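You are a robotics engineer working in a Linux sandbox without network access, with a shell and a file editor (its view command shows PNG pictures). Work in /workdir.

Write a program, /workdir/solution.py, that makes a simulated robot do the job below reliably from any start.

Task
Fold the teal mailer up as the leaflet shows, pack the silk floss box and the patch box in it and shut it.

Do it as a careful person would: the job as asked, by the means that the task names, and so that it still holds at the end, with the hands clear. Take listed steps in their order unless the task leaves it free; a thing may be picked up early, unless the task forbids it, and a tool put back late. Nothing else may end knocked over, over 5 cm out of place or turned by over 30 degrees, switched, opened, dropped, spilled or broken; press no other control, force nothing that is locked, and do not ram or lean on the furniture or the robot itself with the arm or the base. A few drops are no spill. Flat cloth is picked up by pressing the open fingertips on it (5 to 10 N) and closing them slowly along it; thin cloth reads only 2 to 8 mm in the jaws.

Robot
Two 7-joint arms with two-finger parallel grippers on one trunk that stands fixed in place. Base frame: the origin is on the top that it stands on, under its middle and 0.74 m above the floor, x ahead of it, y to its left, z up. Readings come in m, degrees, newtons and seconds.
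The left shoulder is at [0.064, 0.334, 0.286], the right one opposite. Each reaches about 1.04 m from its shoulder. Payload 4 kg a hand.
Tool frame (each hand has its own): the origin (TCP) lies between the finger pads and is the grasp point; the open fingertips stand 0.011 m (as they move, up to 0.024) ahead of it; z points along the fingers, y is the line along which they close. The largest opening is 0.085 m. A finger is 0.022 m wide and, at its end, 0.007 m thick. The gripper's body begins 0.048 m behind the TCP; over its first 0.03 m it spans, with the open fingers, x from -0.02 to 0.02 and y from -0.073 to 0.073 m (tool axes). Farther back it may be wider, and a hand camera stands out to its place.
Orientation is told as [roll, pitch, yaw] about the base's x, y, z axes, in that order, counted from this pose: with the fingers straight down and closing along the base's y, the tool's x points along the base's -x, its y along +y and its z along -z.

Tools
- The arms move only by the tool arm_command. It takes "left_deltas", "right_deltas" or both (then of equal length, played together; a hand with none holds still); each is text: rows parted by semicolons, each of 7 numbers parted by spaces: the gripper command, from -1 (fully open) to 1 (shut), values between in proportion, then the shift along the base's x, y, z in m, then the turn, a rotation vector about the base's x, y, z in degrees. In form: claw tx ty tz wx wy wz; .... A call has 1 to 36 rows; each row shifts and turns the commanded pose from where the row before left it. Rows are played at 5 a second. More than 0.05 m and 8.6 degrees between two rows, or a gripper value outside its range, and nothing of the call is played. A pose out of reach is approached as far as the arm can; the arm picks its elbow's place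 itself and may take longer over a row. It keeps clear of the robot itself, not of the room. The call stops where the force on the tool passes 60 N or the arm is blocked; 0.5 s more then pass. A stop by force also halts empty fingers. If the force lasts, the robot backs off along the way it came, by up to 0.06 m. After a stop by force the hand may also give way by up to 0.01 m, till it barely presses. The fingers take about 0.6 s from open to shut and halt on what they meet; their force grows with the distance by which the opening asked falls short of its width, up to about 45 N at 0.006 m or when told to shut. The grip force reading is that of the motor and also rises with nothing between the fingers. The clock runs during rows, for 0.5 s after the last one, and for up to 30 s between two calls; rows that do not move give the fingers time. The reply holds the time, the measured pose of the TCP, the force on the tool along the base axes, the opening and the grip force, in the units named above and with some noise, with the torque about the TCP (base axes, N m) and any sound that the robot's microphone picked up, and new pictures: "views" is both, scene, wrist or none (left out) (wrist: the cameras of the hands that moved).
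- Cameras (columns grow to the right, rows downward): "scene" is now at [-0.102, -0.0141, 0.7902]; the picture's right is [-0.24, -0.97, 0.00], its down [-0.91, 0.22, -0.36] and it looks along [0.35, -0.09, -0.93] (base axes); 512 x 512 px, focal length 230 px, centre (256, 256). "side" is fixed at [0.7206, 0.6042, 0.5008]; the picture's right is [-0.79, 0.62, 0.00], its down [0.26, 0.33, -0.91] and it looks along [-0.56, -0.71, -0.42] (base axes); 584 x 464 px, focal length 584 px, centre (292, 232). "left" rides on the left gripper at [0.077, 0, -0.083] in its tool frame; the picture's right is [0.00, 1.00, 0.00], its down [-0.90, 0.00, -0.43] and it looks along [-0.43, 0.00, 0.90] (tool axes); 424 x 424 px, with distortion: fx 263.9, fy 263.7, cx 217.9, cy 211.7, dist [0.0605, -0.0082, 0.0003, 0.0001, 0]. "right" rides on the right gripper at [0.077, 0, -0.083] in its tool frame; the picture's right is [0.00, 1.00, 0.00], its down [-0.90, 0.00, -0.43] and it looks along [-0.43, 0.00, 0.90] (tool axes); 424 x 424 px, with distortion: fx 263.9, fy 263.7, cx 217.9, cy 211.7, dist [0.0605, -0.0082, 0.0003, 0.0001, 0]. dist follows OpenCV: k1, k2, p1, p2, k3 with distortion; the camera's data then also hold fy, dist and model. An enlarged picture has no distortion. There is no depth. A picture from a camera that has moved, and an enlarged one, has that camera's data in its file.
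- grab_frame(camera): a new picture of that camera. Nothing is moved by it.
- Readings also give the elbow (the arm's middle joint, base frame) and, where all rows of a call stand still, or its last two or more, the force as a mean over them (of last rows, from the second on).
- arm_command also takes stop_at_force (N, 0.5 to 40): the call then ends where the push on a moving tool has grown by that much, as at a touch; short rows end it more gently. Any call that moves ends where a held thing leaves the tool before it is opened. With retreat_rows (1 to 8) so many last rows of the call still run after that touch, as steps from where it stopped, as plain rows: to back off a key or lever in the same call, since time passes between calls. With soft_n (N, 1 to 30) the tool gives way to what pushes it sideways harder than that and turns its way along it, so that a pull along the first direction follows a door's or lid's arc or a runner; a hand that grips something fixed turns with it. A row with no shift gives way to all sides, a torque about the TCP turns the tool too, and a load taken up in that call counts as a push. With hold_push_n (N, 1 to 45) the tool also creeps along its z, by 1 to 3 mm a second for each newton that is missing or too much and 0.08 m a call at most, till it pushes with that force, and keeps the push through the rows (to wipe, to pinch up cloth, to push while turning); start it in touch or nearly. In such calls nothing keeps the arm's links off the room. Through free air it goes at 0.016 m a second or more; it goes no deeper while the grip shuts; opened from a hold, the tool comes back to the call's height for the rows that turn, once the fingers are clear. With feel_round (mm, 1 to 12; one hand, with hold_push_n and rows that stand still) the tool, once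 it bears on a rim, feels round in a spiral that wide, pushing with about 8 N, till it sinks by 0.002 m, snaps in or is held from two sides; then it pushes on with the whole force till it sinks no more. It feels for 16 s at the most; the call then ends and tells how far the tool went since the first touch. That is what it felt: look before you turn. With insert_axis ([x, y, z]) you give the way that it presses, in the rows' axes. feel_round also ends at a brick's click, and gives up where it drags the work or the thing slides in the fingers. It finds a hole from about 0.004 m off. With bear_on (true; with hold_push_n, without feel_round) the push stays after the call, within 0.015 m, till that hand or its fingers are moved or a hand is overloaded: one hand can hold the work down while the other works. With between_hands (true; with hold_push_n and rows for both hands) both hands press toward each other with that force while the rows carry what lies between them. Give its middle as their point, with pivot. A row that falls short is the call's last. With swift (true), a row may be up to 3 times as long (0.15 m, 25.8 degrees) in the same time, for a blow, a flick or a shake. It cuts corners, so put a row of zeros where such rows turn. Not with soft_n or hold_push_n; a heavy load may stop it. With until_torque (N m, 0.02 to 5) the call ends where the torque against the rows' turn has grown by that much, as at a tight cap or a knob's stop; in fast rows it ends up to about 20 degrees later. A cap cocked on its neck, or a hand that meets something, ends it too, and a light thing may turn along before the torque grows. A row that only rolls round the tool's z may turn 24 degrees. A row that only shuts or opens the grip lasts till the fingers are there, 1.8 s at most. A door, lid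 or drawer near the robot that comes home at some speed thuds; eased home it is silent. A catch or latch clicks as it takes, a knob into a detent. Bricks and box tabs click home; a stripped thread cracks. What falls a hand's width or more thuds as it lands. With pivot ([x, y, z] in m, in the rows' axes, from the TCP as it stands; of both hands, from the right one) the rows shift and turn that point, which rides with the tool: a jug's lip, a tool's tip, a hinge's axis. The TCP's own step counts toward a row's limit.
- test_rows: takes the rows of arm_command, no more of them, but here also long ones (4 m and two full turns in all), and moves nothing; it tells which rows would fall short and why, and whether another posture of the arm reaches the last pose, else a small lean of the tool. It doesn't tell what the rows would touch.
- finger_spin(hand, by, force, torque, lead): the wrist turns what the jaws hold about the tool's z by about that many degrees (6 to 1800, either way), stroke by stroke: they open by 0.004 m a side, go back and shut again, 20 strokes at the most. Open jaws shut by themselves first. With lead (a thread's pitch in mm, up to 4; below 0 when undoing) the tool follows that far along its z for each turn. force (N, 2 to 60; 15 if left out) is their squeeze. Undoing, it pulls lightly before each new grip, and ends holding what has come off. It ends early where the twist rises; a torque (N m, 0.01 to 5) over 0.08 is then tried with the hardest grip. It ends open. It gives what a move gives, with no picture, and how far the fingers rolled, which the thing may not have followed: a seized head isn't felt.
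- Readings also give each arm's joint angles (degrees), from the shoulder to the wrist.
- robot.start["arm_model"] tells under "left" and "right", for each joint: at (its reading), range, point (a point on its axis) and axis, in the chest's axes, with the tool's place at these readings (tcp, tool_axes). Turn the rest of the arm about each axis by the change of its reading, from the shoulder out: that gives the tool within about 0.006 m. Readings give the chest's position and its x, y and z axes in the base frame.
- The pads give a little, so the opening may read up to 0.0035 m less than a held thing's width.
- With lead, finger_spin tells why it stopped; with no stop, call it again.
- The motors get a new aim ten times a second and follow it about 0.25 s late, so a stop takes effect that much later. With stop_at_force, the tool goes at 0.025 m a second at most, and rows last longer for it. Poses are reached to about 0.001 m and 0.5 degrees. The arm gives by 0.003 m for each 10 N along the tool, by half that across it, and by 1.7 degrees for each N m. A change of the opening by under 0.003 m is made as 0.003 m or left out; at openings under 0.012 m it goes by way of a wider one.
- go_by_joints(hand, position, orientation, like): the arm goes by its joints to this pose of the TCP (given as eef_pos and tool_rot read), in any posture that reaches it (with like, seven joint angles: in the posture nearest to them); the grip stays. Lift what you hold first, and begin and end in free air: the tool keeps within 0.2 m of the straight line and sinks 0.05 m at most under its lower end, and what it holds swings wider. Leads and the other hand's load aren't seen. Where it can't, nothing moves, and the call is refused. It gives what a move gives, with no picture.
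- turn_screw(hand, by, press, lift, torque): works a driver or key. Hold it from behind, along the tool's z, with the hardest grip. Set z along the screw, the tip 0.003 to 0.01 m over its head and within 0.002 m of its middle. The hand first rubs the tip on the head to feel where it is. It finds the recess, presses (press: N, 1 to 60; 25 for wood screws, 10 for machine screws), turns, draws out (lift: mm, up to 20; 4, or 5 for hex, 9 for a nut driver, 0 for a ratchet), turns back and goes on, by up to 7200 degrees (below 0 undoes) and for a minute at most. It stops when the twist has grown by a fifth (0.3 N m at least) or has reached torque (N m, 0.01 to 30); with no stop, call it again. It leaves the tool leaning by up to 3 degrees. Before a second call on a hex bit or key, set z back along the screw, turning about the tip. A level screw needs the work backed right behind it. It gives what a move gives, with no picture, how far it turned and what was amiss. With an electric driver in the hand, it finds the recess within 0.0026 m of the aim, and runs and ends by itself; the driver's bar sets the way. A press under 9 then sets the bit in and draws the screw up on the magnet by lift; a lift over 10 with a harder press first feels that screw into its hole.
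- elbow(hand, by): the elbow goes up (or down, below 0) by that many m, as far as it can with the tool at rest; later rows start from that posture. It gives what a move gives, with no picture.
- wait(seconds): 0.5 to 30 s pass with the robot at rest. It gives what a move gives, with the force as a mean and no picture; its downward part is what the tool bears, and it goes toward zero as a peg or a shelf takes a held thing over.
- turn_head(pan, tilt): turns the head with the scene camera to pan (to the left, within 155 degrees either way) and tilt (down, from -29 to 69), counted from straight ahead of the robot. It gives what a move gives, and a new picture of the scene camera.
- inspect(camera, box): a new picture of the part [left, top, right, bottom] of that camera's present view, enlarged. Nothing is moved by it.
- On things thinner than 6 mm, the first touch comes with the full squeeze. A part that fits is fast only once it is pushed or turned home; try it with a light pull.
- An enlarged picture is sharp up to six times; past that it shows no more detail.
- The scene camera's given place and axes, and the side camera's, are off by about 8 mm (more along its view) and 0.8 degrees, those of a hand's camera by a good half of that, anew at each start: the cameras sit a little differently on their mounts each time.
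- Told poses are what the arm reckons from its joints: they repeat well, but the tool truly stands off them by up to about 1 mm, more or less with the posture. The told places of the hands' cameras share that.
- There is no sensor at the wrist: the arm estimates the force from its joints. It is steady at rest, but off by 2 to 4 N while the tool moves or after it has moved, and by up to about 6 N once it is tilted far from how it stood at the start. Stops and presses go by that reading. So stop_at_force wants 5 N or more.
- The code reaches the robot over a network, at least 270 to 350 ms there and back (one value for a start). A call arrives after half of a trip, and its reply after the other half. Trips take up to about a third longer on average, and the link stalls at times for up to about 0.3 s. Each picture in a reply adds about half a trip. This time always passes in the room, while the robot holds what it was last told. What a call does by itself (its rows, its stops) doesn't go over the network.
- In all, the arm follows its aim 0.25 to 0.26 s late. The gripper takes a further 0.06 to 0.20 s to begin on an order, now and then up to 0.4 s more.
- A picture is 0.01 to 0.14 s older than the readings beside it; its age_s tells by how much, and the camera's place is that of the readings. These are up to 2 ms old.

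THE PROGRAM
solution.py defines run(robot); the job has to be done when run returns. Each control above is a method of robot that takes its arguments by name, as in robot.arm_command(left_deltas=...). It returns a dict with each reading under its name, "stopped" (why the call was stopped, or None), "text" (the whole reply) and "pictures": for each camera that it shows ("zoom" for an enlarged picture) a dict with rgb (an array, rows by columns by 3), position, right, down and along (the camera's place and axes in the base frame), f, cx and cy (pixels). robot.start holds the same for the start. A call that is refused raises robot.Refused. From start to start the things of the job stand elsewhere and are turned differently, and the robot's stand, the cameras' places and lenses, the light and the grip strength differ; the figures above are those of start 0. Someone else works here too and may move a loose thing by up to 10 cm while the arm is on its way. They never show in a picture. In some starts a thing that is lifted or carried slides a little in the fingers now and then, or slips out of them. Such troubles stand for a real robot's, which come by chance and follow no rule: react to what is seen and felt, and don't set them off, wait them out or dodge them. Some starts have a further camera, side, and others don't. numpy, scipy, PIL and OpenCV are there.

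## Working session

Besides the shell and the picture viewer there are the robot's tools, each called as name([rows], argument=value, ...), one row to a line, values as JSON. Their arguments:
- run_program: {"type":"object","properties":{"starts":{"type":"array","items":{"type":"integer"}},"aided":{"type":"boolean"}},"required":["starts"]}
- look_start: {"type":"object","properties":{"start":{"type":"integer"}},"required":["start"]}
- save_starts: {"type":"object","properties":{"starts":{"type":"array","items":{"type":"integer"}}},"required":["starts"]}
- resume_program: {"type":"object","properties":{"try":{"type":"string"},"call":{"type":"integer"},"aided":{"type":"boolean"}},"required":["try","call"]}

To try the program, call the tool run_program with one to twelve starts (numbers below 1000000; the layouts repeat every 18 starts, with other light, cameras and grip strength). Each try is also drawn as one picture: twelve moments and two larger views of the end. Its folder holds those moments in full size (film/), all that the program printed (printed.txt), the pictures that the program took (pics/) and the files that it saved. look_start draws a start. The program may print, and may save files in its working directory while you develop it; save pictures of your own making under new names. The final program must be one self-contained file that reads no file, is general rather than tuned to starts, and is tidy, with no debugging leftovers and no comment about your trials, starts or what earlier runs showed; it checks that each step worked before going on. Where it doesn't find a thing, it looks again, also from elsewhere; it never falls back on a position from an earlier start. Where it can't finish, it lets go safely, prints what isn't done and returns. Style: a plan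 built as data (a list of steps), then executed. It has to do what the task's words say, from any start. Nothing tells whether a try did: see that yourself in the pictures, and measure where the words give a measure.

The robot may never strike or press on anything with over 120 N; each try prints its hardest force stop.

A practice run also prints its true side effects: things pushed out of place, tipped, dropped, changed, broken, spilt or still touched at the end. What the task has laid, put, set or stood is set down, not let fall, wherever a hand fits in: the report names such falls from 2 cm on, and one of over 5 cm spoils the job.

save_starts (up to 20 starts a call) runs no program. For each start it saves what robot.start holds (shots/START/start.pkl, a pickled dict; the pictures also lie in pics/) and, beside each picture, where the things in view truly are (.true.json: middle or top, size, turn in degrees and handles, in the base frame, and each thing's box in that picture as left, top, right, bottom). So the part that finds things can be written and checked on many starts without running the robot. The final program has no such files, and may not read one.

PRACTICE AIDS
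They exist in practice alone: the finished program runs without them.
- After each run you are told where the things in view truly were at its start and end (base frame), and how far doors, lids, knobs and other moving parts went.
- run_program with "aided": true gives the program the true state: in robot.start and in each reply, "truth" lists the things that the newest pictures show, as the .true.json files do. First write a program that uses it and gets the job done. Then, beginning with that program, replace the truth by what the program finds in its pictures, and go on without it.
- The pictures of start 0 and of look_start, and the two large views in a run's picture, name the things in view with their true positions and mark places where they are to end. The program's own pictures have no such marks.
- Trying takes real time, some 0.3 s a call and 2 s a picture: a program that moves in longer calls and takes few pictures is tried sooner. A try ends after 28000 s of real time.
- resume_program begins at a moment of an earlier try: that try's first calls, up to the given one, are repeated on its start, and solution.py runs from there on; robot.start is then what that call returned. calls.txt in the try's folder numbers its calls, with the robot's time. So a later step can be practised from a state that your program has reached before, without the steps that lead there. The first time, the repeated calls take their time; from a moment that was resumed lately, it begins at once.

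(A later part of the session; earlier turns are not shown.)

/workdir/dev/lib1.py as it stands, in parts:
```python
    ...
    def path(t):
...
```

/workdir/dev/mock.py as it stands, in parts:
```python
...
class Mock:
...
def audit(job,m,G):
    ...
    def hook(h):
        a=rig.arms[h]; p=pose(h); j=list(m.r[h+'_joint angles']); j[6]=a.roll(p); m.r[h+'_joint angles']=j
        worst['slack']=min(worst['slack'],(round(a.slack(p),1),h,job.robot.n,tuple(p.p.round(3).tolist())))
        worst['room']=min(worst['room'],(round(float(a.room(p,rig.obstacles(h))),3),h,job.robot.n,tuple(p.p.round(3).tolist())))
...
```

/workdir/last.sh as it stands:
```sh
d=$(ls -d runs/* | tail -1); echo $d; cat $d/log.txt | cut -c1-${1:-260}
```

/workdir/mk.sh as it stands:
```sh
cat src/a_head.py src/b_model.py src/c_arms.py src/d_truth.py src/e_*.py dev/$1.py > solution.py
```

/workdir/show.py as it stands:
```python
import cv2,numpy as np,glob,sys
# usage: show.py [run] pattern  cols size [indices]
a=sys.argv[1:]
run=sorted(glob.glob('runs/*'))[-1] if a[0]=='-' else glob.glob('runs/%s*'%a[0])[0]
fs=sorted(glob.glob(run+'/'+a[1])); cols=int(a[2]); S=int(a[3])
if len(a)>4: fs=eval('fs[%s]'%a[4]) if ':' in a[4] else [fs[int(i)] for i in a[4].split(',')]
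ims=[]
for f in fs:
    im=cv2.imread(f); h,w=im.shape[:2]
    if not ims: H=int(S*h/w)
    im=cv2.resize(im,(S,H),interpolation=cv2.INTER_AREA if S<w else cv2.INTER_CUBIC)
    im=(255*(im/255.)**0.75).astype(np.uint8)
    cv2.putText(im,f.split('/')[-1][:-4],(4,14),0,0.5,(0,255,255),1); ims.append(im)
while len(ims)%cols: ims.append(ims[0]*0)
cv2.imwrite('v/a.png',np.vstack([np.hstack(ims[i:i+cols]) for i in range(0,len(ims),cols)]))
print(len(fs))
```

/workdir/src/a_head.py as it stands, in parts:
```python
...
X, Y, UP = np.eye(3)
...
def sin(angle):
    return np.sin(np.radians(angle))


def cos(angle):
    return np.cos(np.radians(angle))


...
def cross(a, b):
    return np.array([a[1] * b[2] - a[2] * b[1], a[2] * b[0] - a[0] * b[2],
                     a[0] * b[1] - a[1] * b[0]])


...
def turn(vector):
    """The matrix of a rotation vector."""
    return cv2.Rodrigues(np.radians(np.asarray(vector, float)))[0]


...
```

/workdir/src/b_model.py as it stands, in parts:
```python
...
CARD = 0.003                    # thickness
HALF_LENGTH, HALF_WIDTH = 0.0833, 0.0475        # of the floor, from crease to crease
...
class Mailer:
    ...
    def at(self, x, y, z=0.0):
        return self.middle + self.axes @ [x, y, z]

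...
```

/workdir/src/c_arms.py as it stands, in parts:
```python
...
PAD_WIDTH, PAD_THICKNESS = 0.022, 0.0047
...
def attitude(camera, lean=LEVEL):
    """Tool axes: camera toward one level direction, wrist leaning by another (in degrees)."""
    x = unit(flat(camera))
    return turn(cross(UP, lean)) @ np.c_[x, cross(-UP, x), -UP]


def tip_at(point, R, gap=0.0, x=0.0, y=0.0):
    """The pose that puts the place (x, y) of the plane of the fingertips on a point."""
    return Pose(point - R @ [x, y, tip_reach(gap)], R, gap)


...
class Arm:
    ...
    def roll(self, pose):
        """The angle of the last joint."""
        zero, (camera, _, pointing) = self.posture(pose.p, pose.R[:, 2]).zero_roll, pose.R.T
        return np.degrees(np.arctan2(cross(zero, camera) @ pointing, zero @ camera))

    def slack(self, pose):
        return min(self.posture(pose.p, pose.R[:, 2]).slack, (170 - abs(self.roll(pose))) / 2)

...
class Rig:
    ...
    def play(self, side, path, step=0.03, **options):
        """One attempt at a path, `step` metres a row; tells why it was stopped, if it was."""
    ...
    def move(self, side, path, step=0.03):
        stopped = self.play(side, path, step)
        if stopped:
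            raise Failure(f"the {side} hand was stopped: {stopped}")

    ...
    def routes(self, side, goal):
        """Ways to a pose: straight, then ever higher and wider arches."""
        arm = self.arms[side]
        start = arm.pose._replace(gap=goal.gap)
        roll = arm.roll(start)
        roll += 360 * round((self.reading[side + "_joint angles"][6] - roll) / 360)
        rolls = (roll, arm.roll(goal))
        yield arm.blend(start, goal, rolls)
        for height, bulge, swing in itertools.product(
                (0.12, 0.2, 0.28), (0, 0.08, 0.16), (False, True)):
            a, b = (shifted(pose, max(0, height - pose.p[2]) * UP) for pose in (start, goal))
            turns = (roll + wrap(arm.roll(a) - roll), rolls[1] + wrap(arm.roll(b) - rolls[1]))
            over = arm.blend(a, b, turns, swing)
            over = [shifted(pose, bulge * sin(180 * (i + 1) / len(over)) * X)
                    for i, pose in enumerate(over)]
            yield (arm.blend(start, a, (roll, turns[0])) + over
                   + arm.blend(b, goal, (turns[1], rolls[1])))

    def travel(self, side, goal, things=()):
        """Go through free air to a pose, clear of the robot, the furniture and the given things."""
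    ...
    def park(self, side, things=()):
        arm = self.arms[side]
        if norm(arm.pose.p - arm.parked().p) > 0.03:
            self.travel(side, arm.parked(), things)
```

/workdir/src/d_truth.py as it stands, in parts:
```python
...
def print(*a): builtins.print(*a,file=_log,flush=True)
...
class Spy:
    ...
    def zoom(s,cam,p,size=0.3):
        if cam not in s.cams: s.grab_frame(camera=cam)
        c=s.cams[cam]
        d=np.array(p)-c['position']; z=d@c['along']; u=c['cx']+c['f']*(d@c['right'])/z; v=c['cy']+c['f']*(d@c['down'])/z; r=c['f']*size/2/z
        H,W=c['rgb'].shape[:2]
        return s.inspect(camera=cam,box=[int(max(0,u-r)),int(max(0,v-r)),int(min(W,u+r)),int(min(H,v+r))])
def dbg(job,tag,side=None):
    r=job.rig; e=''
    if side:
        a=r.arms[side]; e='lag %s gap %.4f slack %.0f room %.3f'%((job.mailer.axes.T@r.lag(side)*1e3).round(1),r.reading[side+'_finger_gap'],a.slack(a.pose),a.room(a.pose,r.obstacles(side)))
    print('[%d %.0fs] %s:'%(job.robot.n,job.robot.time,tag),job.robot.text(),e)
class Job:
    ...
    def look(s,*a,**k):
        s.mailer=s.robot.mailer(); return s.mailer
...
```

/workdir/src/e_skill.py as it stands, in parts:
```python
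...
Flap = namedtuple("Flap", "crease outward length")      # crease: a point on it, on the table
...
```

View /workdir/runs/024_start9/film.png

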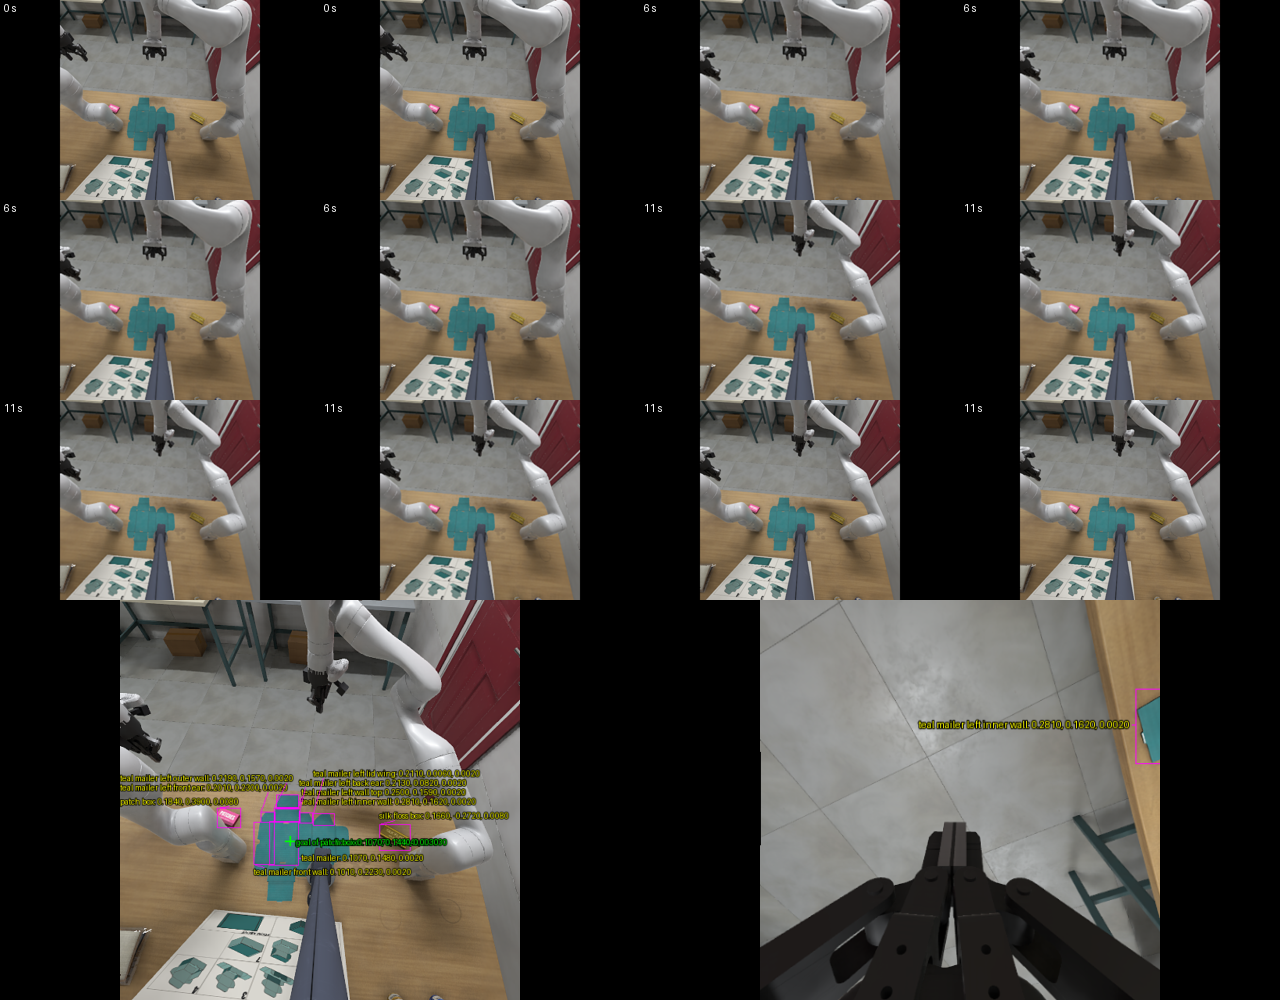

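```bash
cd /workdir && python3 - <<'E'
p='src/c_arms.py'; s=open(p).read()
s=s.replace('''round((self.reading[side + "_joint angles"][6] - roll) / 360)''','''round((arm.sign * self.reading[side + "_joint angles"][6] - roll) / 360)''')
open(p,'w').write(s)
p='dev/mock.py'; s=open(p).read()
s=s.replace("j[6]=a.roll(p)","j[6]=a.sign*a.roll(p)")
open(p,'w').write(s)
E
sh mk.sh e7
```

```text
(no output)
```

run_program(starts=[9], aided=true)

```text
start 9: the program ran to its end; ended at 47 s after 104 calls; force stops 0; side effects: none; picture: runs/025_start9/film.png
truly, at the start (base frame, m): teal mailer middle [0.107, 0.148, 0.002], turned -175.0 degrees; silk floss box middle [0.166, -0.272, 0.008], turned -117.0 degrees; teal mailer inside top [0.107, 0.144, 0.003], turned -175.0 degrees; patch box middle [0.184, 0.39, 0.008], turned -107.0 degrees; teal mailer left inner wall middle [0.281, 0.162, 0.002], turned to -0.0 degrees (shut 90.0, open 0.0); teal mailer left wall top middle [0.25, 0.159, 0.002], turned to -0.0 degrees (shut 90.0, open 0.0); teal mailer left back ear middle [0.213, 0.082, 0.002], turned to 0.0 degrees (shut 90.0, open 0.0); teal mailer left outer wall middle [0.219, 0.157, 0.002], turned to -0.0 degrees (shut 90.0, open 0.0); teal mailer left lid wing middle [0.211, 0.006, 0.002], turned to 0.0 degrees (shut 90.0, open 0.0); teal mailer left front ear middle [0.201, 0.23, 0.002], turned to -0.0 degrees (shut 90.0, open 0.0); teal mailer back wall middle [0.113, 0.072, 0.002], turned to -0.0 degrees (shut 90.0, open 0.0)
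truly, at the end (base frame, m): teal mailer middle [0.107, 0.148, 0.002], turned -175.0 degrees; silk floss box middle [0.166, -0.272, 0.008], turned -117.0 degrees; teal mailer inside top [0.107, 0.144, 0.003], turned -175.0 degrees; patch box middle [0.184, 0.39, 0.008], turned -107.0 degrees; teal mailer left lid wing middle [0.211, 0.006, 0.002], turned to 0.0 degrees (shut 90.0, open 0.0); teal mailer left back ear middle [0.213, 0.082, 0.002], turned to 0.0 degrees (shut 90.0, open 0.0); teal mailer left inner wall middle [0.281, 0.162, 0.002], turned to -0.0 degrees (shut 90.0, open 0.0); teal mailer left wall top middle [0.25, 0.159, 0.002], turned to -0.0 degrees (shut 90.0, open 0.0); teal mailer left outer wall middle [0.219, 0.157, 0.002], turned to -0.0 degrees (shut 90.0, open 0.0); teal mailer lid middle [0.119, -0.002, 0.002], turned to -0.0 degrees (shut 90.0, open 0.0); teal mailer tuck flap middle [0.125, -0.072, 0.002], turned to -0.0 degrees (shut 90.0, open 0.0); teal mailer back wall middle [0.113, 0.072, 0.002], turned to -0.0 degrees (shut 90.0, open 0.0); teal mailer left front ear middle [0.201, 0.23, 0.002], turned to -0.0 degrees (shut 90.0, open 0.0); teal mailer right back ear middle [0.013, 0.066, 0.002], turned to 0.0 degrees (shut 90.0, open 0.0); teal mailer front wall middle [0.101, 0.223, 0.002], turned to 0.0 degrees (shut 90.0, open 0.0); teal mailer right outer wall middle [-0.005, 0.139, 0.002], turned to -0.0 degrees (shut 90.0, open 0.0)
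truly, parts that move: teal mailer left inner wall turns from 90 (shut) to 0 (open) degrees: -0 at the start, -0 to -0 on the way, -0 at the end; teal mailer left wall top turns from 90 (shut) to 0 (open) degrees: -0 at the start, -0 to -0 on the way, -0 at the end; teal mailer left back ear turns from 90 (shut) to 0 (open) degrees: 0 at the start, 0 to 0 on the way, 0 at the end; teal mailer left outer wall turns from 90 (shut) to 0 (open) degrees: -0 at the start, -0 to -0 on the way, -0 at the end; teal mailer left lid wing turns from 90 (shut) to 0 (open) degrees: 0 at the start, 0 to 0 on the way, 0 at the end; teal mailer left front ear turns from 90 (shut) to 0 (open) degrees: -0 at the start, -0 to -0 on the way, -0 at the end; teal mailer back wall turns from 90 (shut) to 0 (open) degrees: -0 at the start, -0 to -0 on the way, -0 at the end; teal mailer front wall turns from 90 (shut) to 0 (open) degrees: 0 at the start, 0 to 0 on the way, 0 at the end
```

```bash
cd /workdir && sh last.sh 400 | cut -c1-220 | awk 'NR<4 || NR>3' | head -120
```

```text
runs/025_start9
{'stopped': None, 'text': "right hand would fall short: row 21, 22, 23, 24, 25 (row 21: the arm would meet the robot's body; short by 0.007 m and 0.0 degrees; no clear posture reaches the last pose from here)", 'right ha
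0 21 e robot's body [0.055 0.023 0.06 ] 90 [ 0. -0.] post -0.019 other 0.130
1 22 e robot's body [0.04  0.029 0.002] -90 [34.  6.] post -0.009 other 0.033
2 every row is in reach
3 every row is in reach
4 25 e robot's body [0.017 0.01  0.2  ] 0 [0. 0.] post -0.027 other 0.169
5 24 e robot's body [ 0.03  -0.001  0.2  ] 90 [ 0. -0.] post -0.022 other 0.140
6 22 e robot's body [ 0.048 -0.014  0.002] -90 [20.  4.] post -0.036 other 0.055
7 every row is in reach
8 every row is in reach
9 every row is in reach
10 23 e robot's body [ 0.04  -0.001  0.06 ] 90 [15. 14.] post -0.035 other 0.111
11 every row is in reach
12 24 e robot's body [0.028 0.01  0.06 ] 90 [27. 22.] post -0.020 other 0.081
13 22 e robot's body [ 0.05  -0.007  0.002] -90 [ 15. -13.] post -0.023 other 0.059
14 22 e robot's body [0.04 0.03 0.06] 150 [0. 0.] post -0.024 other 0.130
16 every row is in reach
17 19 e robot's body [0.08  0.007 0.002] 150 [ 0. -0.] post -0.030 other 0.072
18 every row is in reach
19 23 e robot's body [0.028 0.029 0.12 ] 0 [ 0. -0.] post -0.014 other 0.156
20 23 e robot's body [0.037 0.015 0.12 ] 150 [0. 0.] post -0.026 other 0.157
21 22 e robot's body [0.049 0.011 0.06 ] 0 [0. 0.] post -0.035 other 0.130
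22 23 e robot's body [0.026 0.03  0.12 ] 150 [0. 0.] post -0.016 other 0.145
23 23 e robot's body [0.039 0.009 0.06 ] 90 [18. 10.] post -0.029 other 0.115
24 21 e robot's body [0.06  0.006 0.002] -90 [15. 14.] post -0.018 other 0.059
25 25 e robot's body [ 0.019 -0.006  0.12 ] 0 [15. 14.] post -0.006 other 0.114
26 25 e robot's body [0.013 0.015 0.2  ] 0 [0. 0.] post -0.028 other 0.164
27 24 e robot's body [0.021 0.022 0.2  ] 90 [0. 0.] post -0.021 other 0.118
28 18 e robot's body [0.067 0.06  0.002] 150 [ 0. -0.] post -0.029 other 0.072
29 23 e robot's body [0.033 0.023 0.06 ] 0 [ 32. -14.] post -0.033 other 0.087
30 22 e robot's body [0.048 0.013 0.12 ] 90 [ 0. -0.] post -0.011 other 0.129
31 every row is in reach
32 20 e robot's body [0.061 0.034 0.002] 0 [0. 0.] post -0.028 other 0.072
33 23 e robot's body [0.028 0.028 0.12 ] 90 [0. 0.] post -0.016 other 0.116
34 22 e robot's body [ 0.047 -0.017  0.12 ] 90 [0. 0.] post -0.011 other 0.158
35 21 e robot's body [0.057 0.018 0.06 ] 150 [ 0. -0.] post -0.030 other 0.130
36 20 e robot's body [0.052 0.046 0.002] 0 [ 0. -0.] post -0.041 other 0.072
37 22 e robot's body [0.047 0.016 0.002] 150 [17. 10.] post -0.035 other 0.057
38 21 e robot's body [0.057 0.018 0.06 ] 90 [0. 0.] post -0.024 other 0.130
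39 24 e robot's body [0.028 0.011 0.06 ] -90 [34. -8.] post -0.033 other 0.091
40 18 e robot's body [0.086 0.025 0.002] -90 [ 0. -0.] post -0.023 other 0.072
41 every row is in reach
42 25 e robot's body [0.016 0.012 0.12 ] 90 [ 23. -26.] post -0.007 other 0.124
43 every row is in reach
44 every row is in reach
45 24 e robot's body [0.023 0.019 0.2  ] 90 [ 0. -0.] post -0.021 other 0.120
46 18 e robot's body [0.089 0.011 0.002] 90 [0. 0.] post -0.037 other 0.072
47 24 e robot's body [ 0.03  -0.001  0.2  ] 150 [0. 0.] post -0.032 other 0.175
48 22 e robot's body [0.038 0.033 0.002] -90 [13. 15.] post -0.011 other 0.060
49 21 e robot's body [ 0.06  -0.001  0.002] 0 [0. 0.] post -0.047 other 0.072
50 22 e robot's body [0.04  0.029 0.002] -90 [15. 14.] post -0.011 other 0.059
51 every row is in reach
52 18 e robot's body [ 0.087 -0.022  0.002] -90 [ 0. -0.] post -0.026 other 0.072
53 every row is in reach
54 every row is in reach
55 24 e robot's body [ 0.028 -0.009  0.06 ] -90 [35.  4.] post -0.033 other 0.091
56 23 e robot's body [ 0.036 -0.017  0.06 ] 150 [20.  3.] post -0.030 other 0.119
57 24 e robot's body [ 0.03  -0.001  0.2  ] 150 [0. 0.] post -0.032 other 0.175
58 every row is in reach
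59 22 e robot's body [ 0.047 -0.017  0.12 ] -90 [0. 0.] post -0.011 other 0.155
60 every row is in reach
61 18 e robot's body [ 0.085 -0.028  0.002] 90 [0. 0.] post -0.020 other 0.072
62 21 e robot's body [0.059 0.011 0.06 ] 150 [0. 0.] post -0.030 other 0.130
63 22 e robot's body [ 0.048 -0.013  0.12 ] -90 [ 0. -0.] post -0.011 other 0.158
64 25 e robot's body [0.015 0.013 0.12 ] -90 [ 29. -19.] post -0.007 other 0.151
65 21 e robot's body [0.054 0.026 0.06 ] 90 [0. 0.] post -0.017 other 0.130
66 25 e robot's body [0.02  0.003 0.12 ] -90 [ 15. -13.] post -0.011 other 0.151
67 22 e robot's body [0.047 0.016 0.12 ] 90 [0. 0.] post -0.011 other 0.126
68 23 e robot's body [0.039 0.008 0.06 ] 150 [14. 14.] post -0.031 other 0.097
69 19 e robot's body [0.065 0.046 0.002] -90 [0. 0.] post -0.016 other 0.072
70 17  the other arm [0.139 0.269 0.12 ] -90 [ 0. -0.] post 0.097 other -0.050
71 16  the other arm [0.162 0.29  0.2  ] 0 [ 0. -0.] post 0.107 other -0.042
72 13 e robot's body [0.198 0.305 0.002] 150 [ 0. -0.] post 0.072 other -0.011
73 12 e robot's body [0.202 0.282 0.06 ] 150 [0. 0.] post 0.116 other -0.014
75 14 e robot's body [0.117 0.213 0.002] 90 [ 0. -0.] post 0.072 other -0.020
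76 21 e robot's body [0.105 0.29  0.06 ] 0 [ 23. -27.] post 0.097 other -0.001
77 21 e robot's body [0.113 0.302 0.06 ] 90 [ 28. -21.] post 0.096 other -0.001
78 12 e robot's body [0.189 0.253 0.002] 150 [0. 0.] post 0.072 other -0.009
80 17 e robot's body [0.131 0.26  0.06 ] 150 [20. -1.] post 0.121 other -0.024
81 21  the other arm [0.117 0.31  0.2  ] 0 [19. -7.] post 0.133 other -0.043
82 21 e robot's body [0.114 0.303 0.06 ] -90 [34. -7.] post 0.091 other -0.001
83 13 e robot's body [0.097 0.195 0.002] 90 [ 0. -0.] post 0.072 other -0.013
84 16  the shoulder) [0.13  0.245 0.002] -90 [25. 24.] post 0.040 other 0.006
86 17  the other arm [0.138 0.267 0.06 ] 0 [0. 0.] post 0.095 other -0.050
89 12 e robot's body [0.193 0.261 0.002] 150 [0. 0.] post 0.072 other -0.009
91 20 e robot's body [0.126 0.307 0.002] 0 [20. -1.] post 0.058 other -0.002
92 16  the other arm [0.165 0.298 0.2  ] 0 [ 0. -0.] post 0.106 other -0.043
93 16  the other arm [0.102 0.228 0.12 ] 150 [19. -5.] post 0.143 other -0.033
94 13  the other arm [0.136 0.213 0.12 ] 150 [0. 0.] post 0.102 other -0.036
96 19 e robot's body [0.133 0.297 0.002] -90 [20.  2.] post 0.055 other -0.006
97 16 e robot's body [0.081 0.222 0.002] 0 [19.  7.] post 0.060 other -0.007
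98 17  the other arm [0.142 0.273 0.12 ] -90 [ 0. -0.] post 0.098 other -0.051
99 16  the other arm [0.145 0.26  0.002] -90 [0. 0.] post 0.072 other -0.040
100 16 e robot's body [0.166 0.301 0.002] 0 [0. 0.] post 0.072 other -0.041
101 16 e robot's body [0.097 0.226 0.06 ] 0 [0. 0.] post 0.077 other -0.039
102 16 e robot's body [0.165 0.298 0.002] 90 [0. 0.] post 0.072 other -0.041
103 12 e robot's body [0.176 0.235 0.002] 150 [ 0. -0.] post 0.072 other -0.007
104 16 e robot's body [0.089 0.224 0.12 ] 0 [ 0. -0.] post 0.073 other -0.038
105 13 e robot's body [0.197 0.302 0.06 ] 150 [ 0. -0.] post 0.110 other -0.025
106 19  the other arm [0.109 0.267 0.2  ] 0 [19.  5.] post 0.125 other -0.038
107 16  the other arm [0.156 0.276 0.12 ] 90 [ 0. -0.] post 0.104 other -0.044
108 21  the other arm [0.103 0.289 0.2  ] 90 [ 30. -18.] post 0.167 other -0.021
109 16 e robot's body [0.167 0.304 0.002] 0 [0. 0.] post 0.072 other -0.041
[0.066, 0.338, 0.707] Posture(elbow=array([0.0667, 0.3367, 0.7066]), wrist=array([0.27  , 0.54  , 0.5795]), slack=np.float64(32.43073069687955), zero_roll=array([0.7071, 0.7071, 0.    ]))
```

```bash
cd /workdir && for r in 003 004 005 006 007 008 009 010 011 012 013 014; do d=$(ls -d runs/${r}_*); echo "=== $d"; awk '/^def run/{f=1} f' $d/solution.py | head -24 | cut -c1-200; done | head -210
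```

```text
=== runs/003_start4
def run(robot):
    b=Bot(robot); m=b.T['teal mailer']; c=np.array(m['centre'])*[1,1,0]; B=rz(m['yaw'])
    W=lambda x,y,z: c+B@[x,y,z]
    t=np.array([0,0,tipoff(0)])
    # right holds the floor, left lifts the +x side flap
    Rr=rz(170)@R0
    b.go(left=[([0.3,0.12,0.2],rz(-83)@R0,1)],right=[([0.3,-0.3,0.25],rz(90)@R0,1),(W(-0.04,0,0.1)+t,Rr,1)],views='both')
    b.go(right=[(W(-0.04,0,0.012)+t,None,None)])
    b.go(right=[(W(-0.04,0,-0.01)+t,None,None)],stop_at_force=8,v=0.003)
    b.go(right=[(None,None,None)]*5,hold_push_n=20,bear_on=True)
    Rl=rz(m['yaw']-270)@R0
    b.go(left=[(W(0.22,0,0.1)+t,Rl,1),(W(0.22,0,0.012)+t,Rl,1)],views='both')
    b.go(left=[(W(0.22,0,-0.01)+t,None,None)],stop_at_force=6,v=0.002)
    b.go(left=[(None,None,None)]*3)
    z0=b.meas('left')[0][2]
    b.go(left=[(W(0.22,0,0.0008)+t,None,None)]*3)
    b.angles('side',[150,150,450,350])
    b.go(left=[(W(0.19,0,0.0008)+t,None,None)],stop_at_force=5,v=0.002)
    b.angles('side',[150,150,450,350])
    p=b.meas('left')[0]
    for i in range(1,5):
        b.go(left=[(p+B@[-0.001*i*i,0,0.008*i],None,None)],v=0.003)
        b.angles('side',[150,150,450,350])
=== runs/004_start4
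def run(robot):
    b=Bot(robot); W,B,yaw=b.frame(); box=[150,150,450,350]
    b.go(left=[(None,None,1)]*3,right=[(None,None,1)]*3)
    R=hand(yaw-90)
    b.jump('left',[0.25,0.0,0.2],R)
    b.go(left=[TIP(W(0,0,0.012),R,0.07)])
    b.go(left=[TIP(W(0,0,-0.01),R,0.07)],stop_at_force=6,v=0.002)
    b.go(left=[(None,None,None)]*3)
    p=b.meas('left')[0]
    b.go(left=[([0.18,0.0,p[2]],hand(0),None)],v=0.01,w=2)
    b.go(left=[(None,None,None)]*3)
    b.angles('side',box)
    b.go(left=[([0.18,0.0,0.05],hand(0),None)])
    b.angles('scene'); W,B,yaw=b.frame()
    R=hand(90,(0,8))
    b.go(left=[TIP(W(0.06,0.0,0.05),R),TIP(W(0.06,0.0,0.012),R)])
    b.go(left=[TIP(W(0.06,0,-0.01),R)],stop_at_force=12,v=0.002)
    b.go(left=[(None,None,None)]*3)
    R=hand(-90,(0,-8)); x=-0.045
    b.jump('right',W(x,-0.13,0.15),R)
    b.go(right=[TIP(W(x,-0.125,0.012),R)])
    b.go(right=[TIP(W(x,-0.125,-0.01),R)],stop_at_force=6,v=0.002)
    b.go(right=[(None,None,None)]*3)
    b.go(right=[TIP(W(x,-0.125,0.0015),R)]*3)
=== runs/005_start4
def run(robot):
    b=Bot(robot); W,B,yaw=b.frame(); box=[150,150,450,350]
    R=hand(yaw-90)
    b.jump('left',[0.25,0.0,0.2],R)
    b.go(left=[TIP(W(0,0,0.012),R,0.07)])
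    b.go(left=[TIP(W(0,0,0.001),R,0.07)]*3,v=0.003)
    b.go(left=[TIP([0.2,0.0,0.001],hand(0),0.07)],v=0.01,w=2)
    b.go(left=[(None,None,None)]*3)
    b.angles('side',box)
    b.go(left=[([0.2,0.0,0.05],hand(0),None)])
    b.angles('scene'); W,B,yaw=b.frame()
    R=hand(90,(0,8))
    b.go(left=[TIP(W(0.06,0.0,0.05),R),TIP(W(0.06,0.0,0.012),R)])
    b.go(left=[TIP(W(0.06,0,-0.002),R)]*3,v=0.002)
    R=hand(-90,(0,-8)); x=-0.045
    b.jump('right',W(x,-0.13,0.15),R)
    b.go(right=[TIP(W(x,-0.125,0.012),R)])
    b.go(right=[TIP(W(x,-0.125,0.002),R)]*3,v=0.003)
    b.go(right=[TIP(W(x,-0.10,0.002),R)],stop_at_force=5,v=0.002)
    b.angles('side',box)
    p=b.meas('right')[0]+B@[0,0.001,0]
    b.go(right=[(p,None,None)]*3)
    for th in (10,20,40,60):
        a=np.radians(th)
=== runs/006_start4
def run(robot):
    b=Bot(robot); W,B,yaw=b.frame(); box=[150,150,450,350]
    R=hand(yaw-90)
    b.jump('left',[0.25,0.0,0.2],R)
    b.go(left=[TIP(W(0,0,0.012),R,0.07)])
    b.go(left=[TIP(W(0,0,-0.003),R,0.07)]*3,v=0.003)
    b.go(left=[TIP([0.18,-0.02,-0.003],hand(0),0.07)],v=0.005,w=2)
    b.angles('side',box)
    b.go(left=[([0.18,-0.02,0.05],hand(0),None)])
    b.angles('scene'); W,B,yaw=b.frame()
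    R=hand(90,(0,12))
    b.go(left=[TIP(W(0.06,0.0,0.05),R),TIP(W(0.06,0.0,0.012),R)])
    b.go(left=[TIP(W(0.06,0,-0.003),R)]*3,v=0.002)
    x=-0.05
    R=hand(yaw-90)
    b.jump('right',W(x,-0.13,0.15),R)
    for push in (0.001,0.002):
        b.go(right=[TIP(W(x,-0.125,0.012),R)])
        b.go(right=[TIP(W(x,-0.125,0.0003),R)]*3,v=0.003)
        y=-0.1045-0.011+push
        b.go(right=[TIP(W(x,y,0.0003),R)]*4,v=0.002)
        b.angles('side',box)
        for th in (5,15,30,60):
            a=np.radians(th)
=== runs/007_start4
def run(robot):
    b=Bot(robot); W,B,yaw=b.frame(); box=[150,150,450,350]
    R=hand(yaw-90)
    b.jump('left',[0.25,0.0,0.2],R)
    b.go(left=[TIP(W(0,0,0.012),R,0.07)])
    b.go(left=[TIP(W(0,0,-0.003),R,0.07)]*3,v=0.003)
    b.go(left=[TIP([0.18,-0.02,-0.003],hand(0),0.07)],v=0.005,w=2)
    b.angles('side',box)
    b.go(left=[([0.18,-0.02,0.05],hand(0),None)])
    b.angles('scene'); W,B,yaw=b.frame()
    R=hand(90,(0,12))
    b.go(left=[TIP(W(0.06,0.0,0.05),R),TIP(W(0.06,0.0,0.012),R)])
    b.go(left=[TIP(W(0.06,0,-0.003),R)]*3,v=0.002)
    x=-0.05
    R=hand(yaw-90)
    b.jump('right',W(x,-0.13,0.15),R)

    def arc(t0,t1,y,n=8): return [TIP(W(x,y+0.057*(1-np.cos(a)),0.0003+0.057*np.sin(a)),R) for a in np.radians(np.linspace(t0,t1,n+1)[1:])]
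    for push,top in ((0.004,45),(0.004,60),(0.006,60)):
        b.go(right=[TIP(W(x,-0.125,0.012),R)])
        b.go(right=[TIP(W(x,-0.125,0.0003),R)]*3,v=0.003)
        y=-0.1045-0.011+push
        b.go(right=[TIP(W(x,y,0.0003),R)]*4,v=0.002)
        b.go(right=arc(0,20,y),v=0.003)
=== runs/008_start4
def run(robot):
    b=Bot(robot)
    b.go(left=[([0.45,0.35,0.35],None,None)],q=1)
    b.jump('right',[0.25,0.17,0.2],hand(0))
    for name,yaw,gap in (('side closed',0,0),('back closed',-90,0),('back open',-90,0.06)):
      for lean in (0,5,10,20,30,45,60):
        R=hand(yaw,(lean,0)); 
        off=np.array([-np.cos(np.radians(lean)),0,np.sin(np.radians(lean))])*gap/2
        P=np.array([0.25,0.17,0])+off
        b.go(right=[TIP(P+[0,0,0.025],R,gap)]*2,q=1)
        b.go(right=[TIP(P+[0,0,-0.005],R,gap)],v=0.003,stop_at_force=7,q=1)
        b.go(right=[(b.cmd['right'][0]-[0,0,0.0015],None,None)]*3,q=1)
        p,Q=b.meas('right'); g=b.last['right_finger_gap']
        tip=p+tipoff(g)*Q[:,2]; lo=min((tip+s*g/2*Q[:,1])[2] for s in(-1,1))
        print(name,lean,'tcp z %.4f'%p[2],'inner tip corner z %.4f'%lo,g,b.last['right_contact_force'])
        if lean in(0,45): b.angles('side',[330,250,450,370])
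        b.go(right=[TIP(P+[0,0,0.025],R,gap)],q=1)
=== runs/009_start4
def run(robot):
    b=Bot(robot); W,B,yaw=b.frame(); box=[200,220,300,320]
    b.go(left=[(None,None,1)]*3,right=[(None,None,1)]*3,q=1)
    R=hand(90,(0,8))
    b.jump('left',[0.2,0.0,0.2],R)
    b.go(left=[TIP(W(0.04,0.02,0.05),R),TIP(W(0.04,0.02,0.012),R)],q=1)
    b.go(left=[TIP(W(0.04,0.02,-0.004),R)]*3,v=0.002)
    x=0.025
    b.jump('right',W(x,-0.15,0.15),hand(yaw-90,(10,0)))
    for name,cy,lean,gap,push in (('side',-90,3,0,0.002),('side',-90,3,0,0.0035),('inner',-180,10,0.04,0.002),('inner',-180,25,0.04,0.002)):
        print(name,lean,push)
        R=rz(yaw-90)@hand(cy+90,(lean,0)); s,c=np.sin(np.radians(lean)),np.cos(np.radians(lean))
        if name=='side': off=np.array([0,-0.011*c,-0.011*s]); z0=0.022*s-0.0003
        else: off=np.array([0,gap/2*c,gap/2*s]); z0=0.005*s-0.0003
        def T(y,z): return TIP(W(x,y,z)+B@off,R,gap)
        b.go(right=[T(-0.115,0.02)],q=1)
        b.go(right=[T(-0.115,z0)]*3,v=0.004)
        y=-0.1045+push
        b.go(right=[T(y,z0)]*4,v=0.002)
        for h in (0.0015,0.003,0.006,0.012,0.02):
            b.go(right=[T(y+0.057-np.sqrt(0.057**2-h*h),z0+h)],v=0.003)
            b.angles('side',box)
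        b.go(right=[T(-0.12,0.02)],q=1)
        b.angles('side',[150,150,450,350]);W,B,yaw=b.frame()
=== runs/010_start4
def run(robot):
    b=Bot(robot); W,B,yaw=b.frame(); box=[180,200,340,330]
    b.go(left=[(None,None,1)]*3,right=[(None,None,1)]*3,q=1)
    R=hand(90,(-6,10))
    b.jump('left',[0.2,0.0,0.2],R)
    b.go(left=[TIP(W(0.05,0.03,0.05),R),TIP(W(0.05,0.03,0.012),R)],q=1)
    b.go(left=[TIP(W(0.05,0.03,-0.004),R)]*3,v=0.002)
    x=0.025
    b.jump('right',W(x,-0.15,0.15),hand(yaw-90,(10,0)))
    for lean,push,follow,n in ((0,0.002,0,10),(0,0.002,1,10),(2,0.002,1,10),(2,0.002,1,25),(2,0.0035,1,10),(-3,0.002,0,10),(2,0.001,1,10),(2,0.002,0,5)):
        def T(y,z,l):
            R=rz(yaw-90)@hand(0,(l,0)); s,c=np.sin(np.radians(l)),np.cos(np.radians(l))
            return TIP(W(x,y,z)+B@np.array([0,-0.011*c,-0.011*s]),R,0)
        z0=max(0,0.022*np.sin(np.radians(lean)))-0.0006
        b.go(right=[T(-0.115,0.02,lean)]*2,q=1); b.sync('right')
        b.go(right=[T(-0.115,z0,lean)]*3,v=0.004,q=1)
        y=-0.1045+0.002
        b.go(right=[T(y,z0,lean)]*4,v=0.002)
        e=B.T@(b.meas('right')[0]-b.cmd['right'][0]); y=y+e[1]+push
        b.go(right=[T(y,z0,lean)]*2+[T(y+0.057*(1-np.cos(a)),z0+0.057*np.sin(a),lean+follow*np.degrees(a)) for a in np.radians(np.linspace(0,30,n+1)[1:])],v=0.02)
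        print('lean,push,follow,n',lean,push,follow,n)
        b.angles('side',box)
        b.go(right=[T(-0.125,0.025,lean)],q=1)
        b.angles('side',[150,150,450,350]);W,B,yaw=b.frame()
=== runs/011_start4
def run(robot):
    b=Bot(robot); W,B,yaw=b.frame(); box=[180,200,340,330]
    b.go(left=[(None,None,1)]*3,right=[(None,None,1)]*3,q=1)
    R=hand(90,(-6,10))
    b.jump('left',[0.2,0.0,0.2],R)
    b.go(left=[TIP(W(0.05,0.03,0.05),R),TIP(W(0.05,0.03,0.012),R)],q=1)
    b.go(left=[TIP(W(0.05,0.03,-0.004),R)]*3,v=0.002)
    x=0.025
    b.jump('right',W(x,-0.15,0.15),hand(yaw-90,(10,0)))
    for lean,push,follow in ((0,0.002,0),(2,0.002,1),(2,0.0035,1),(0,0.0035,0.5),(2,0.005,1)):
        def T(y,z,l):
            R=rz(yaw-90)@hand(0,(l,0)); s,c=np.sin(np.radians(l)),np.cos(np.radians(l))
            return TIP(W(x,y,z)+B@np.array([0,-0.011*c,-0.011*s]),R,0)
        z0=max(0,0.022*np.sin(np.radians(lean)))-0.0006
        b.go(right=[T(-0.115,0.02,lean)]*2,q=1); b.sync('right')
        b.go(right=[T(-0.115,z0,lean)]*3,v=0.004,q=1)
        y=-0.1045+0.002
```

```bash
cd /workdir && grep -v '^ *!' runs/008_start4/printed.txt runs/008_start4/log.txt 2>/dev/null | cut -d: -f2- | cut -c1-110 | head -30; cat > /tmp/t2.py <<'E'
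import sys,time,os; sys.path.insert(0,'/workdir/dev'); os.chdir('/tmp')
from mock import *
for n in range(18):
    m=Mock(n); T={t['name']:t for t in m.start['truth']}
    print(n,*[(k[:5],T[k]['centre'][:2],T[k]['yaw']) if k in T else None for k in('teal mailer','silk floss box','patch box')], 'side' in m.start['pictures'])
E
python3 /tmp/t2.py
```

```text
[7.9] jump right [0.2502, 0.1697, 0.1998] [69.2, 35.4, 0.3, 76.9, -0.1, 67.7, -68.9] [ 69.  35.   0.  77.  -0.
side closed 0 tcp z 0.0238 inner tip corner z -0.0004 0.0 [-0.4, -1.6, 1.6]
   ANG {} ([0.166, -0.089, 0.002], 97.0, 0) 16
side closed 5 tcp z 0.0248 inner tip corner z 0.0007 0.0 [-3.7, -1.8, 1.4]
side closed 10 tcp z 0.0252 inner tip corner z 0.0013 0.0 [-2.8, -0.2, 1.0]
side closed 20 tcp z 0.0260 inner tip corner z 0.0032 0.0 [-1.7, -0.7, 0.6]
side closed 30 tcp z 0.0259 inner tip corner z 0.0049 0.0 [0.0, 0.5, 1.4]
side closed 45 tcp z 0.0243 inner tip corner z 0.0071 0.0 [0.2, -0.7, 1.7]
   ANG {} ([0.166, -0.089, 0.002], 97.0, 0) 16
side closed 60 tcp z 0.0211 inner tip corner z 0.0091 0.0 [0.3, 0.1, 0.3]
back closed 0 tcp z 0.0240 inner tip corner z -0.0002 0.0 [-0.8, 0.1, 1.0]
   ANG {} ([0.166, -0.089, 0.002], 97.0, 0) 16
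back closed 5 tcp z 0.0239 inner tip corner z -0.0002 0.0 [-1.8, 0.6, 0.3]
back closed 10 tcp z 0.0241 inner tip corner z 0.0002 0.0 [0.3, -0.2, 0.6]
back closed 20 tcp z 0.0239 inner tip corner z 0.0011 0.0 [1.1, 0.2, 2.8]
back closed 30 tcp z 0.0228 inner tip corner z 0.0018 0.0 [-0.3, 0.8, 1.6]
back closed 45 tcp z 0.0199 inner tip corner z 0.0029 0.0 [0.3, -0.4, 0.1]
   ANG {} ([0.166, -0.089, 0.002], 97.0, 0) 16
back closed 60 tcp z 0.0183 inner tip corner z 0.0060 0.0 [-0.1, -0.6, 0.9]
back open 0 tcp z 0.0187 inner tip corner z -0.0003 0.0605 [-0.8, -0.8, 3.2]
   ANG {} ([0.166, -0.089, 0.002], 97.0, 0) 16
back open 5 tcp z 0.0216 inner tip corner z 0.0002 0.0605 [0.7, -2.5, 3.9]
back open 10 tcp z 0.0236 inner tip corner z -0.0002 0.0607 [-1.8, -0.5, 2.8]
back open 20 tcp z 0.0258 inner tip corner z -0.0020 0.0616 [3.7, -0.9, 5.8]
back open 30 tcp z 0.0269 inner tip corner z -0.0045 0.0616 [3.3, 1.7, 3.7]
back open 45 tcp z 0.0366 inner tip corner z 0.0018 0.0607 [0.6, -1.0, 1.5]
   ANG {} ([0.166, -0.089, 0.002], 97.0, 0) 16
back open 60 tcp z 0.0400 inner tip corner z 0.0044 0.0605 [1.7, -0.8, 2.5]
0 ('teal ', [0.137, -0.084], 110.0) ('silk ', [0.19, -0.372], -155.0) ('patch', [0.172, 0.259], 173.0) True
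1 ('teal ', [0.194, -0.116], -154.0) ('silk ', [0.138, -0.557], 18.0) ('patch', [0.18, 0.09], 57.0) True
2 ('teal ', [0.136, -0.022], 114.0) ('silk ', [0.161, -0.281], 93.0) ('patch', [0.183, 0.352], 81.0) True
3 ('teal ', [0.117, -0.149], 155.0) ('silk ', [0.142, 0.108], 77.0) ('patch', [0.143, -0.681], -105.0) True
4 ('teal ', [0.166, -0.089], 97.0) ('silk ', [0.177, -0.412], -105.0) ('patch', [0.168, 0.343], -126.0) True
5 ('teal ', [0.117, 0.184], 10.0) ('silk ', [0.107, 0.622], 160.0) ('patch', [0.063, -0.111], 91.0) True
6 ('teal ', [0.176, 0.178], 133.0) ('silk ', [0.122, -0.128], -51.0) ('patch', [0.21, 0.39], -179.0) True
7 ('teal ', [0.111, -0.161], 72.0) ('silk ', [0.073, 0.225], 5.0) ('patch', [0.114, -0.582], -88.0) True
8 ('teal ', [0.138, 0.092], -77.0) ('silk ', [0.177, 0.37], -110.0) ('patch', [0.093, -0.195], -135.0) True
9 ('teal ', [0.107, 0.148], -175.0) ('silk ', [0.166, -0.272], -117.0) ('patch', [0.184, 0.39], -107.0) True
10 ('teal ', [0.195, -0.258], 112.0) ('silk ', [0.138, -0.595], 169.0) ('patch', [0.246, -0.01], 79.0) True
11 ('teal ', [0.154, 0.148], 73.0) ('silk ', [0.248, -0.195], -2.0) ('patch', [0.047, 0.554], 35.0) True
12 ('teal ', [0.161, -0.068], -121.0) ('silk ', [0.189, 0.223], -108.0) ('patch', [0.171, -0.306], -159.0) True
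13 ('teal ', [0.154, 0.119], 139.0) ('silk ', [0.139, -0.146], -159.0) ('patch', [0.197, 0.439], -103.0) True
14 ('teal ', [0.204, 0.042], -176.0) ('silk ', [0.192, 0.253], -159.0) ('patch', [0.035, -0.21], -172.0) True
15 ('teal ', [0.146, -0.089], 171.0) ('silk ', [0.091, 0.117], -119.0) ('patch', [0.07, -0.55], 1.0) True
16 ('teal ', [0.129, 0.148], 144.0) ('silk ', [0.131, -0.163], 113.0) ('patch', [0.204, 0.369], -79.0) True
17 ('teal ', [0.073, -0.18], -93.0) ('silk ', [0.26, 0.014], 13.0) ('patch', [0.196, -0.396], 70.0) True
```

```bash
cd /workdir && cat > dev/e8.py <<'E'
def straddle(flap, cam, across, up, lean, gap):
    R = turn(cross(UP, flap.outward) * lean) @ attitude(cam*cross(UP, flap.outward))
    sy=np.sign(R[:,1]@flap.outward)
    return tip_at(flap.crease + across*flap.outward + up*UP, R, gap, y=-sy*(gap/2+PAD_THICKNESS))
def lift_pose(flap,cam,t,gap,press,extra=0):
    span=gap+PAD_THICKNESS; L=flap.length+extra
    across=np.sqrt(L**2-(span*sin(max(t,0)))**2)-span*cos(t)
    return straddle(flap,cam,across,CARD-press,-t,gap)
def run(robot):
    job=Job(robot); rig=job.rig; job.table_edge=0.29; h='left'
    m=job.look(); flap=Flap(m.at(0.035,-HALF_WIDTH),-m.y,0.056); cam=-1
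    rig.park('right')
    a=lift_pose(flap,cam,-2,0.08,-0.03,0.004); print(rig.arms[h].slack(a),rig.arms[h].roll(a))
    rig.travel(h,a)
    rig.move(h,[lift_pose(flap,cam,-2,0.08,-0.003,0.004)]);
    rig.move(h,[lift_pose(flap,cam,-2,0.08,0.012,0.004)]*2,0.004); dbg(job,'pressed',h); print(rig.reading[h+'_contact_force'])
    for t,gap in ((-2,0.074),(-2,0.071),(3,0.071),(8,0.068),(15,0.068),(22,0.065),(30,0.062),(38,0.059),(45,0.056)):
        r=rig.play(h,[lift_pose(flap,cam,t,gap,0.012)]*2,0.004); dbg(job,'t %d %s'%(t,r),h); print('    ',rig.reading[h+'_contact_force'],rig.reading[h+'_grip_force'])
        if t in(3,22,45): job.robot.zoom('side',flap.crease,0.2)
E
sh mk.sh e8
```

```text
(no output)
```

run_program(starts=[4], aided=true)

```text
start 4: the program ran to its end; ended at 32 s after 16 calls; force stops 0; side effects: gift mailer is still touched; picture: runs/026_start4/film.png
truly, at the start (base frame, m): teal mailer middle [0.166, -0.089, 0.002], turned 97.0 degrees; silk floss box middle [0.177, -0.412, 0.008], turned -105.0 degrees; teal mailer inside top [0.162, -0.09, 0.003], turned 97.0 degrees; patch box middle [0.168, 0.343, 0.008], turned -126.0 degrees; teal mailer right front ear middle [0.227, 0.02, 0.002], turned to -0.0 degrees (shut 90.0, open 0.0); teal mailer front wall middle [0.241, -0.08, 0.002], turned to 0.0 degrees (shut 90.0, open 0.0)
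truly, at the end (base frame, m): teal mailer middle [0.173, -0.088, 0.002], turned 97.0 degrees; silk floss box middle [0.177, -0.412, 0.008], turned -105.0 degrees; teal mailer inside top [0.169, -0.089, 0.003], turned 97.0 degrees; patch box middle [0.168, 0.343, 0.008], turned -126.0 degrees; teal mailer front wall middle [0.248, -0.079, 0.004], turned to 4.1 degrees (shut 90.0, open 0.0); teal mailer right front ear middle [0.235, 0.02, 0.003], turned to 0.0 degrees (shut 90.0, open 0.0); teal mailer right outer wall middle [0.16, 0.023, 0.002], turned to 0.1 degrees (shut 90.0, open 0.0); teal mailer right wall top middle [0.156, 0.054, 0.002], turned to -0.0 degrees (shut 90.0, open 0.0); teal mailer back wall middle [0.097, -0.097, 0.002], turned to 0.0 degrees (shut 90.0, open 0.0); teal mailer right back ear middle [0.087, 0.002, 0.002], turned to 0.0 degrees (shut 90.0, open 0.0); teal mailer left front ear middle [0.259, -0.179, 0.003], turned to 0.0 degrees (shut 90.0, open 0.0); teal mailer right inner wall middle [0.152, 0.085, 0.002], turned to -0.0 degrees (shut 90.0, open 0.0); teal mailer left outer wall middle [0.187, -0.2, 0.002], turned to 0.0 degrees (shut 90.0, open 0.0); teal mailer left back ear middle [0.111, -0.197, 0.002], turned to 0.0 degrees (shut 90.0, open 0.0); teal mailer left wall top middle [0.19, -0.231, 0.002], turned to 0.0 degrees (shut 90.0, open 0.0); teal mailer lid middle [0.024, -0.106, 0.002], turned to 0.0 degrees (shut 90.0, open 0.0)
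truly, parts that move: teal mailer right front ear turns from 90 (shut) to 0 (open) degrees: -0 at the start, -0 to -0 on the way, 0 at the end; teal mailer front wall turns from 90 (shut) to 0 (open) degrees: 0 at the start, 0 to 19.1 on the way, 4.1 at the end; teal mailer left inner wall turns from 90 (shut) to 0 (open) degrees: -0 at the start, -0 to -0 on the way, 0 at the end; teal mailer left wall top turns from 90 (shut) to 0 (open) degrees: -0 at the start, -0 to -0 on the way, 0 at the end; teal mailer left outer wall turns from 90 (shut) to 0 (open) degrees: -0 at the start, -0 to 0.2 on the way, 0 at the end; teal mailer right outer wall turns from 90 (shut) to 0 (open) degrees: -0 at the start, -0 to 0.2 on the way, 0.1 at the end; teal mailer right wall top turns from 90 (shut) to 0 (open) degrees: -0 at the start, -0 to -0 on the way, -0 at the end; teal mailer left front ear turns from 90 (shut) to 0 (open) degrees: -0 at the start, -0 to -0 on the way, 0 at the end
```

```bash
cd /workdir && sh last.sh; python3 show.py - 'pics/*zoom.png' 3 400
```

```text
runs/026_start4
19.926172975743285 21.717243296373766
[4 15s] pressed:  | [0.167, -0.09, 0.002] 97  lag [-0.3 -1.5 10.1] gap 0.0835 slack 14 room 0.048
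[-1.1, 5.8, 22.7]
[5 16s] t -2 None:  | [0.168, -0.09, 0.002] 97  lag [-0.6 -2.1 10.9] gap 0.0764 slack 14 room 0.051
     [-0.7, 5.6, 25.0] 11.2
[6 17s] t -2 None:  | [0.168, -0.09, 0.002] 97  lag [-0.8 -1.1 10.4] gap 0.0747 slack 14 room 0.052
     [-1.4, 4.7, 23.3] 14.8
[7 18s] t 3 None: front=4 | [0.168, -0.09, 0.002] 97  lag [-0.9 -1.6  9.1] gap 0.0743 slack 12 room 0.055
     [2.1, 3.0, 20.8] 14.1
[9 21s] t 8 None: front=11 | [0.168, -0.09, 0.002] 97  lag [-1.2 -1.4  9.3] gap 0.0715 slack 12 room 0.056
     [2.7, 3.2, 19.1] 14.0
[10 22s] t 15 None: front=19 | [0.168, -0.09, 0.002] 97  lag [-1.5 -1.7  8.5] gap 0.0715 slack 14 room 0.053
     [2.2, 2.2, 18.3] 14.9
   ! 11 ['stopped in row 3 (left hand): the held thing left the tool; the commanded pose is now the measured one']
[11 24s] t 22 stopped in row 3 (left hand): the held thing left the tool; the commanded pose is now the measured one: front=4 | [0.17, -0.089, 0.002] 97  lag [0. 0. 0.] gap 0.0649 slack 18 room 0.051
     [1.2, -0.3, 2.8] 0.0
[13 27s] t 30 None: front=4 | [0.171, -0.089, 0.002] 97  lag [-0.9  0.2  1.3] gap 0.0637 slack 25 room 0.035
     [-1.1, -0.7, 2.7] 0.3
[14 29s] t 38 None: front=4 | [0.173, -0.088, 0.002] 97  lag [-0.1  0.3  0.8] gap 0.0605 slack 30 room 0.006
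     [0.3, -0.8, 3.1] 0.0
[15 32s] t 45 None: front=4 | [0.173, -0.088, 0.002] 97  lag [-0.5  0.6  2.7] gap 0.0573 slack 31 room -0.014
     [-2.5, -0.8, 8.9] 0.0
3
```

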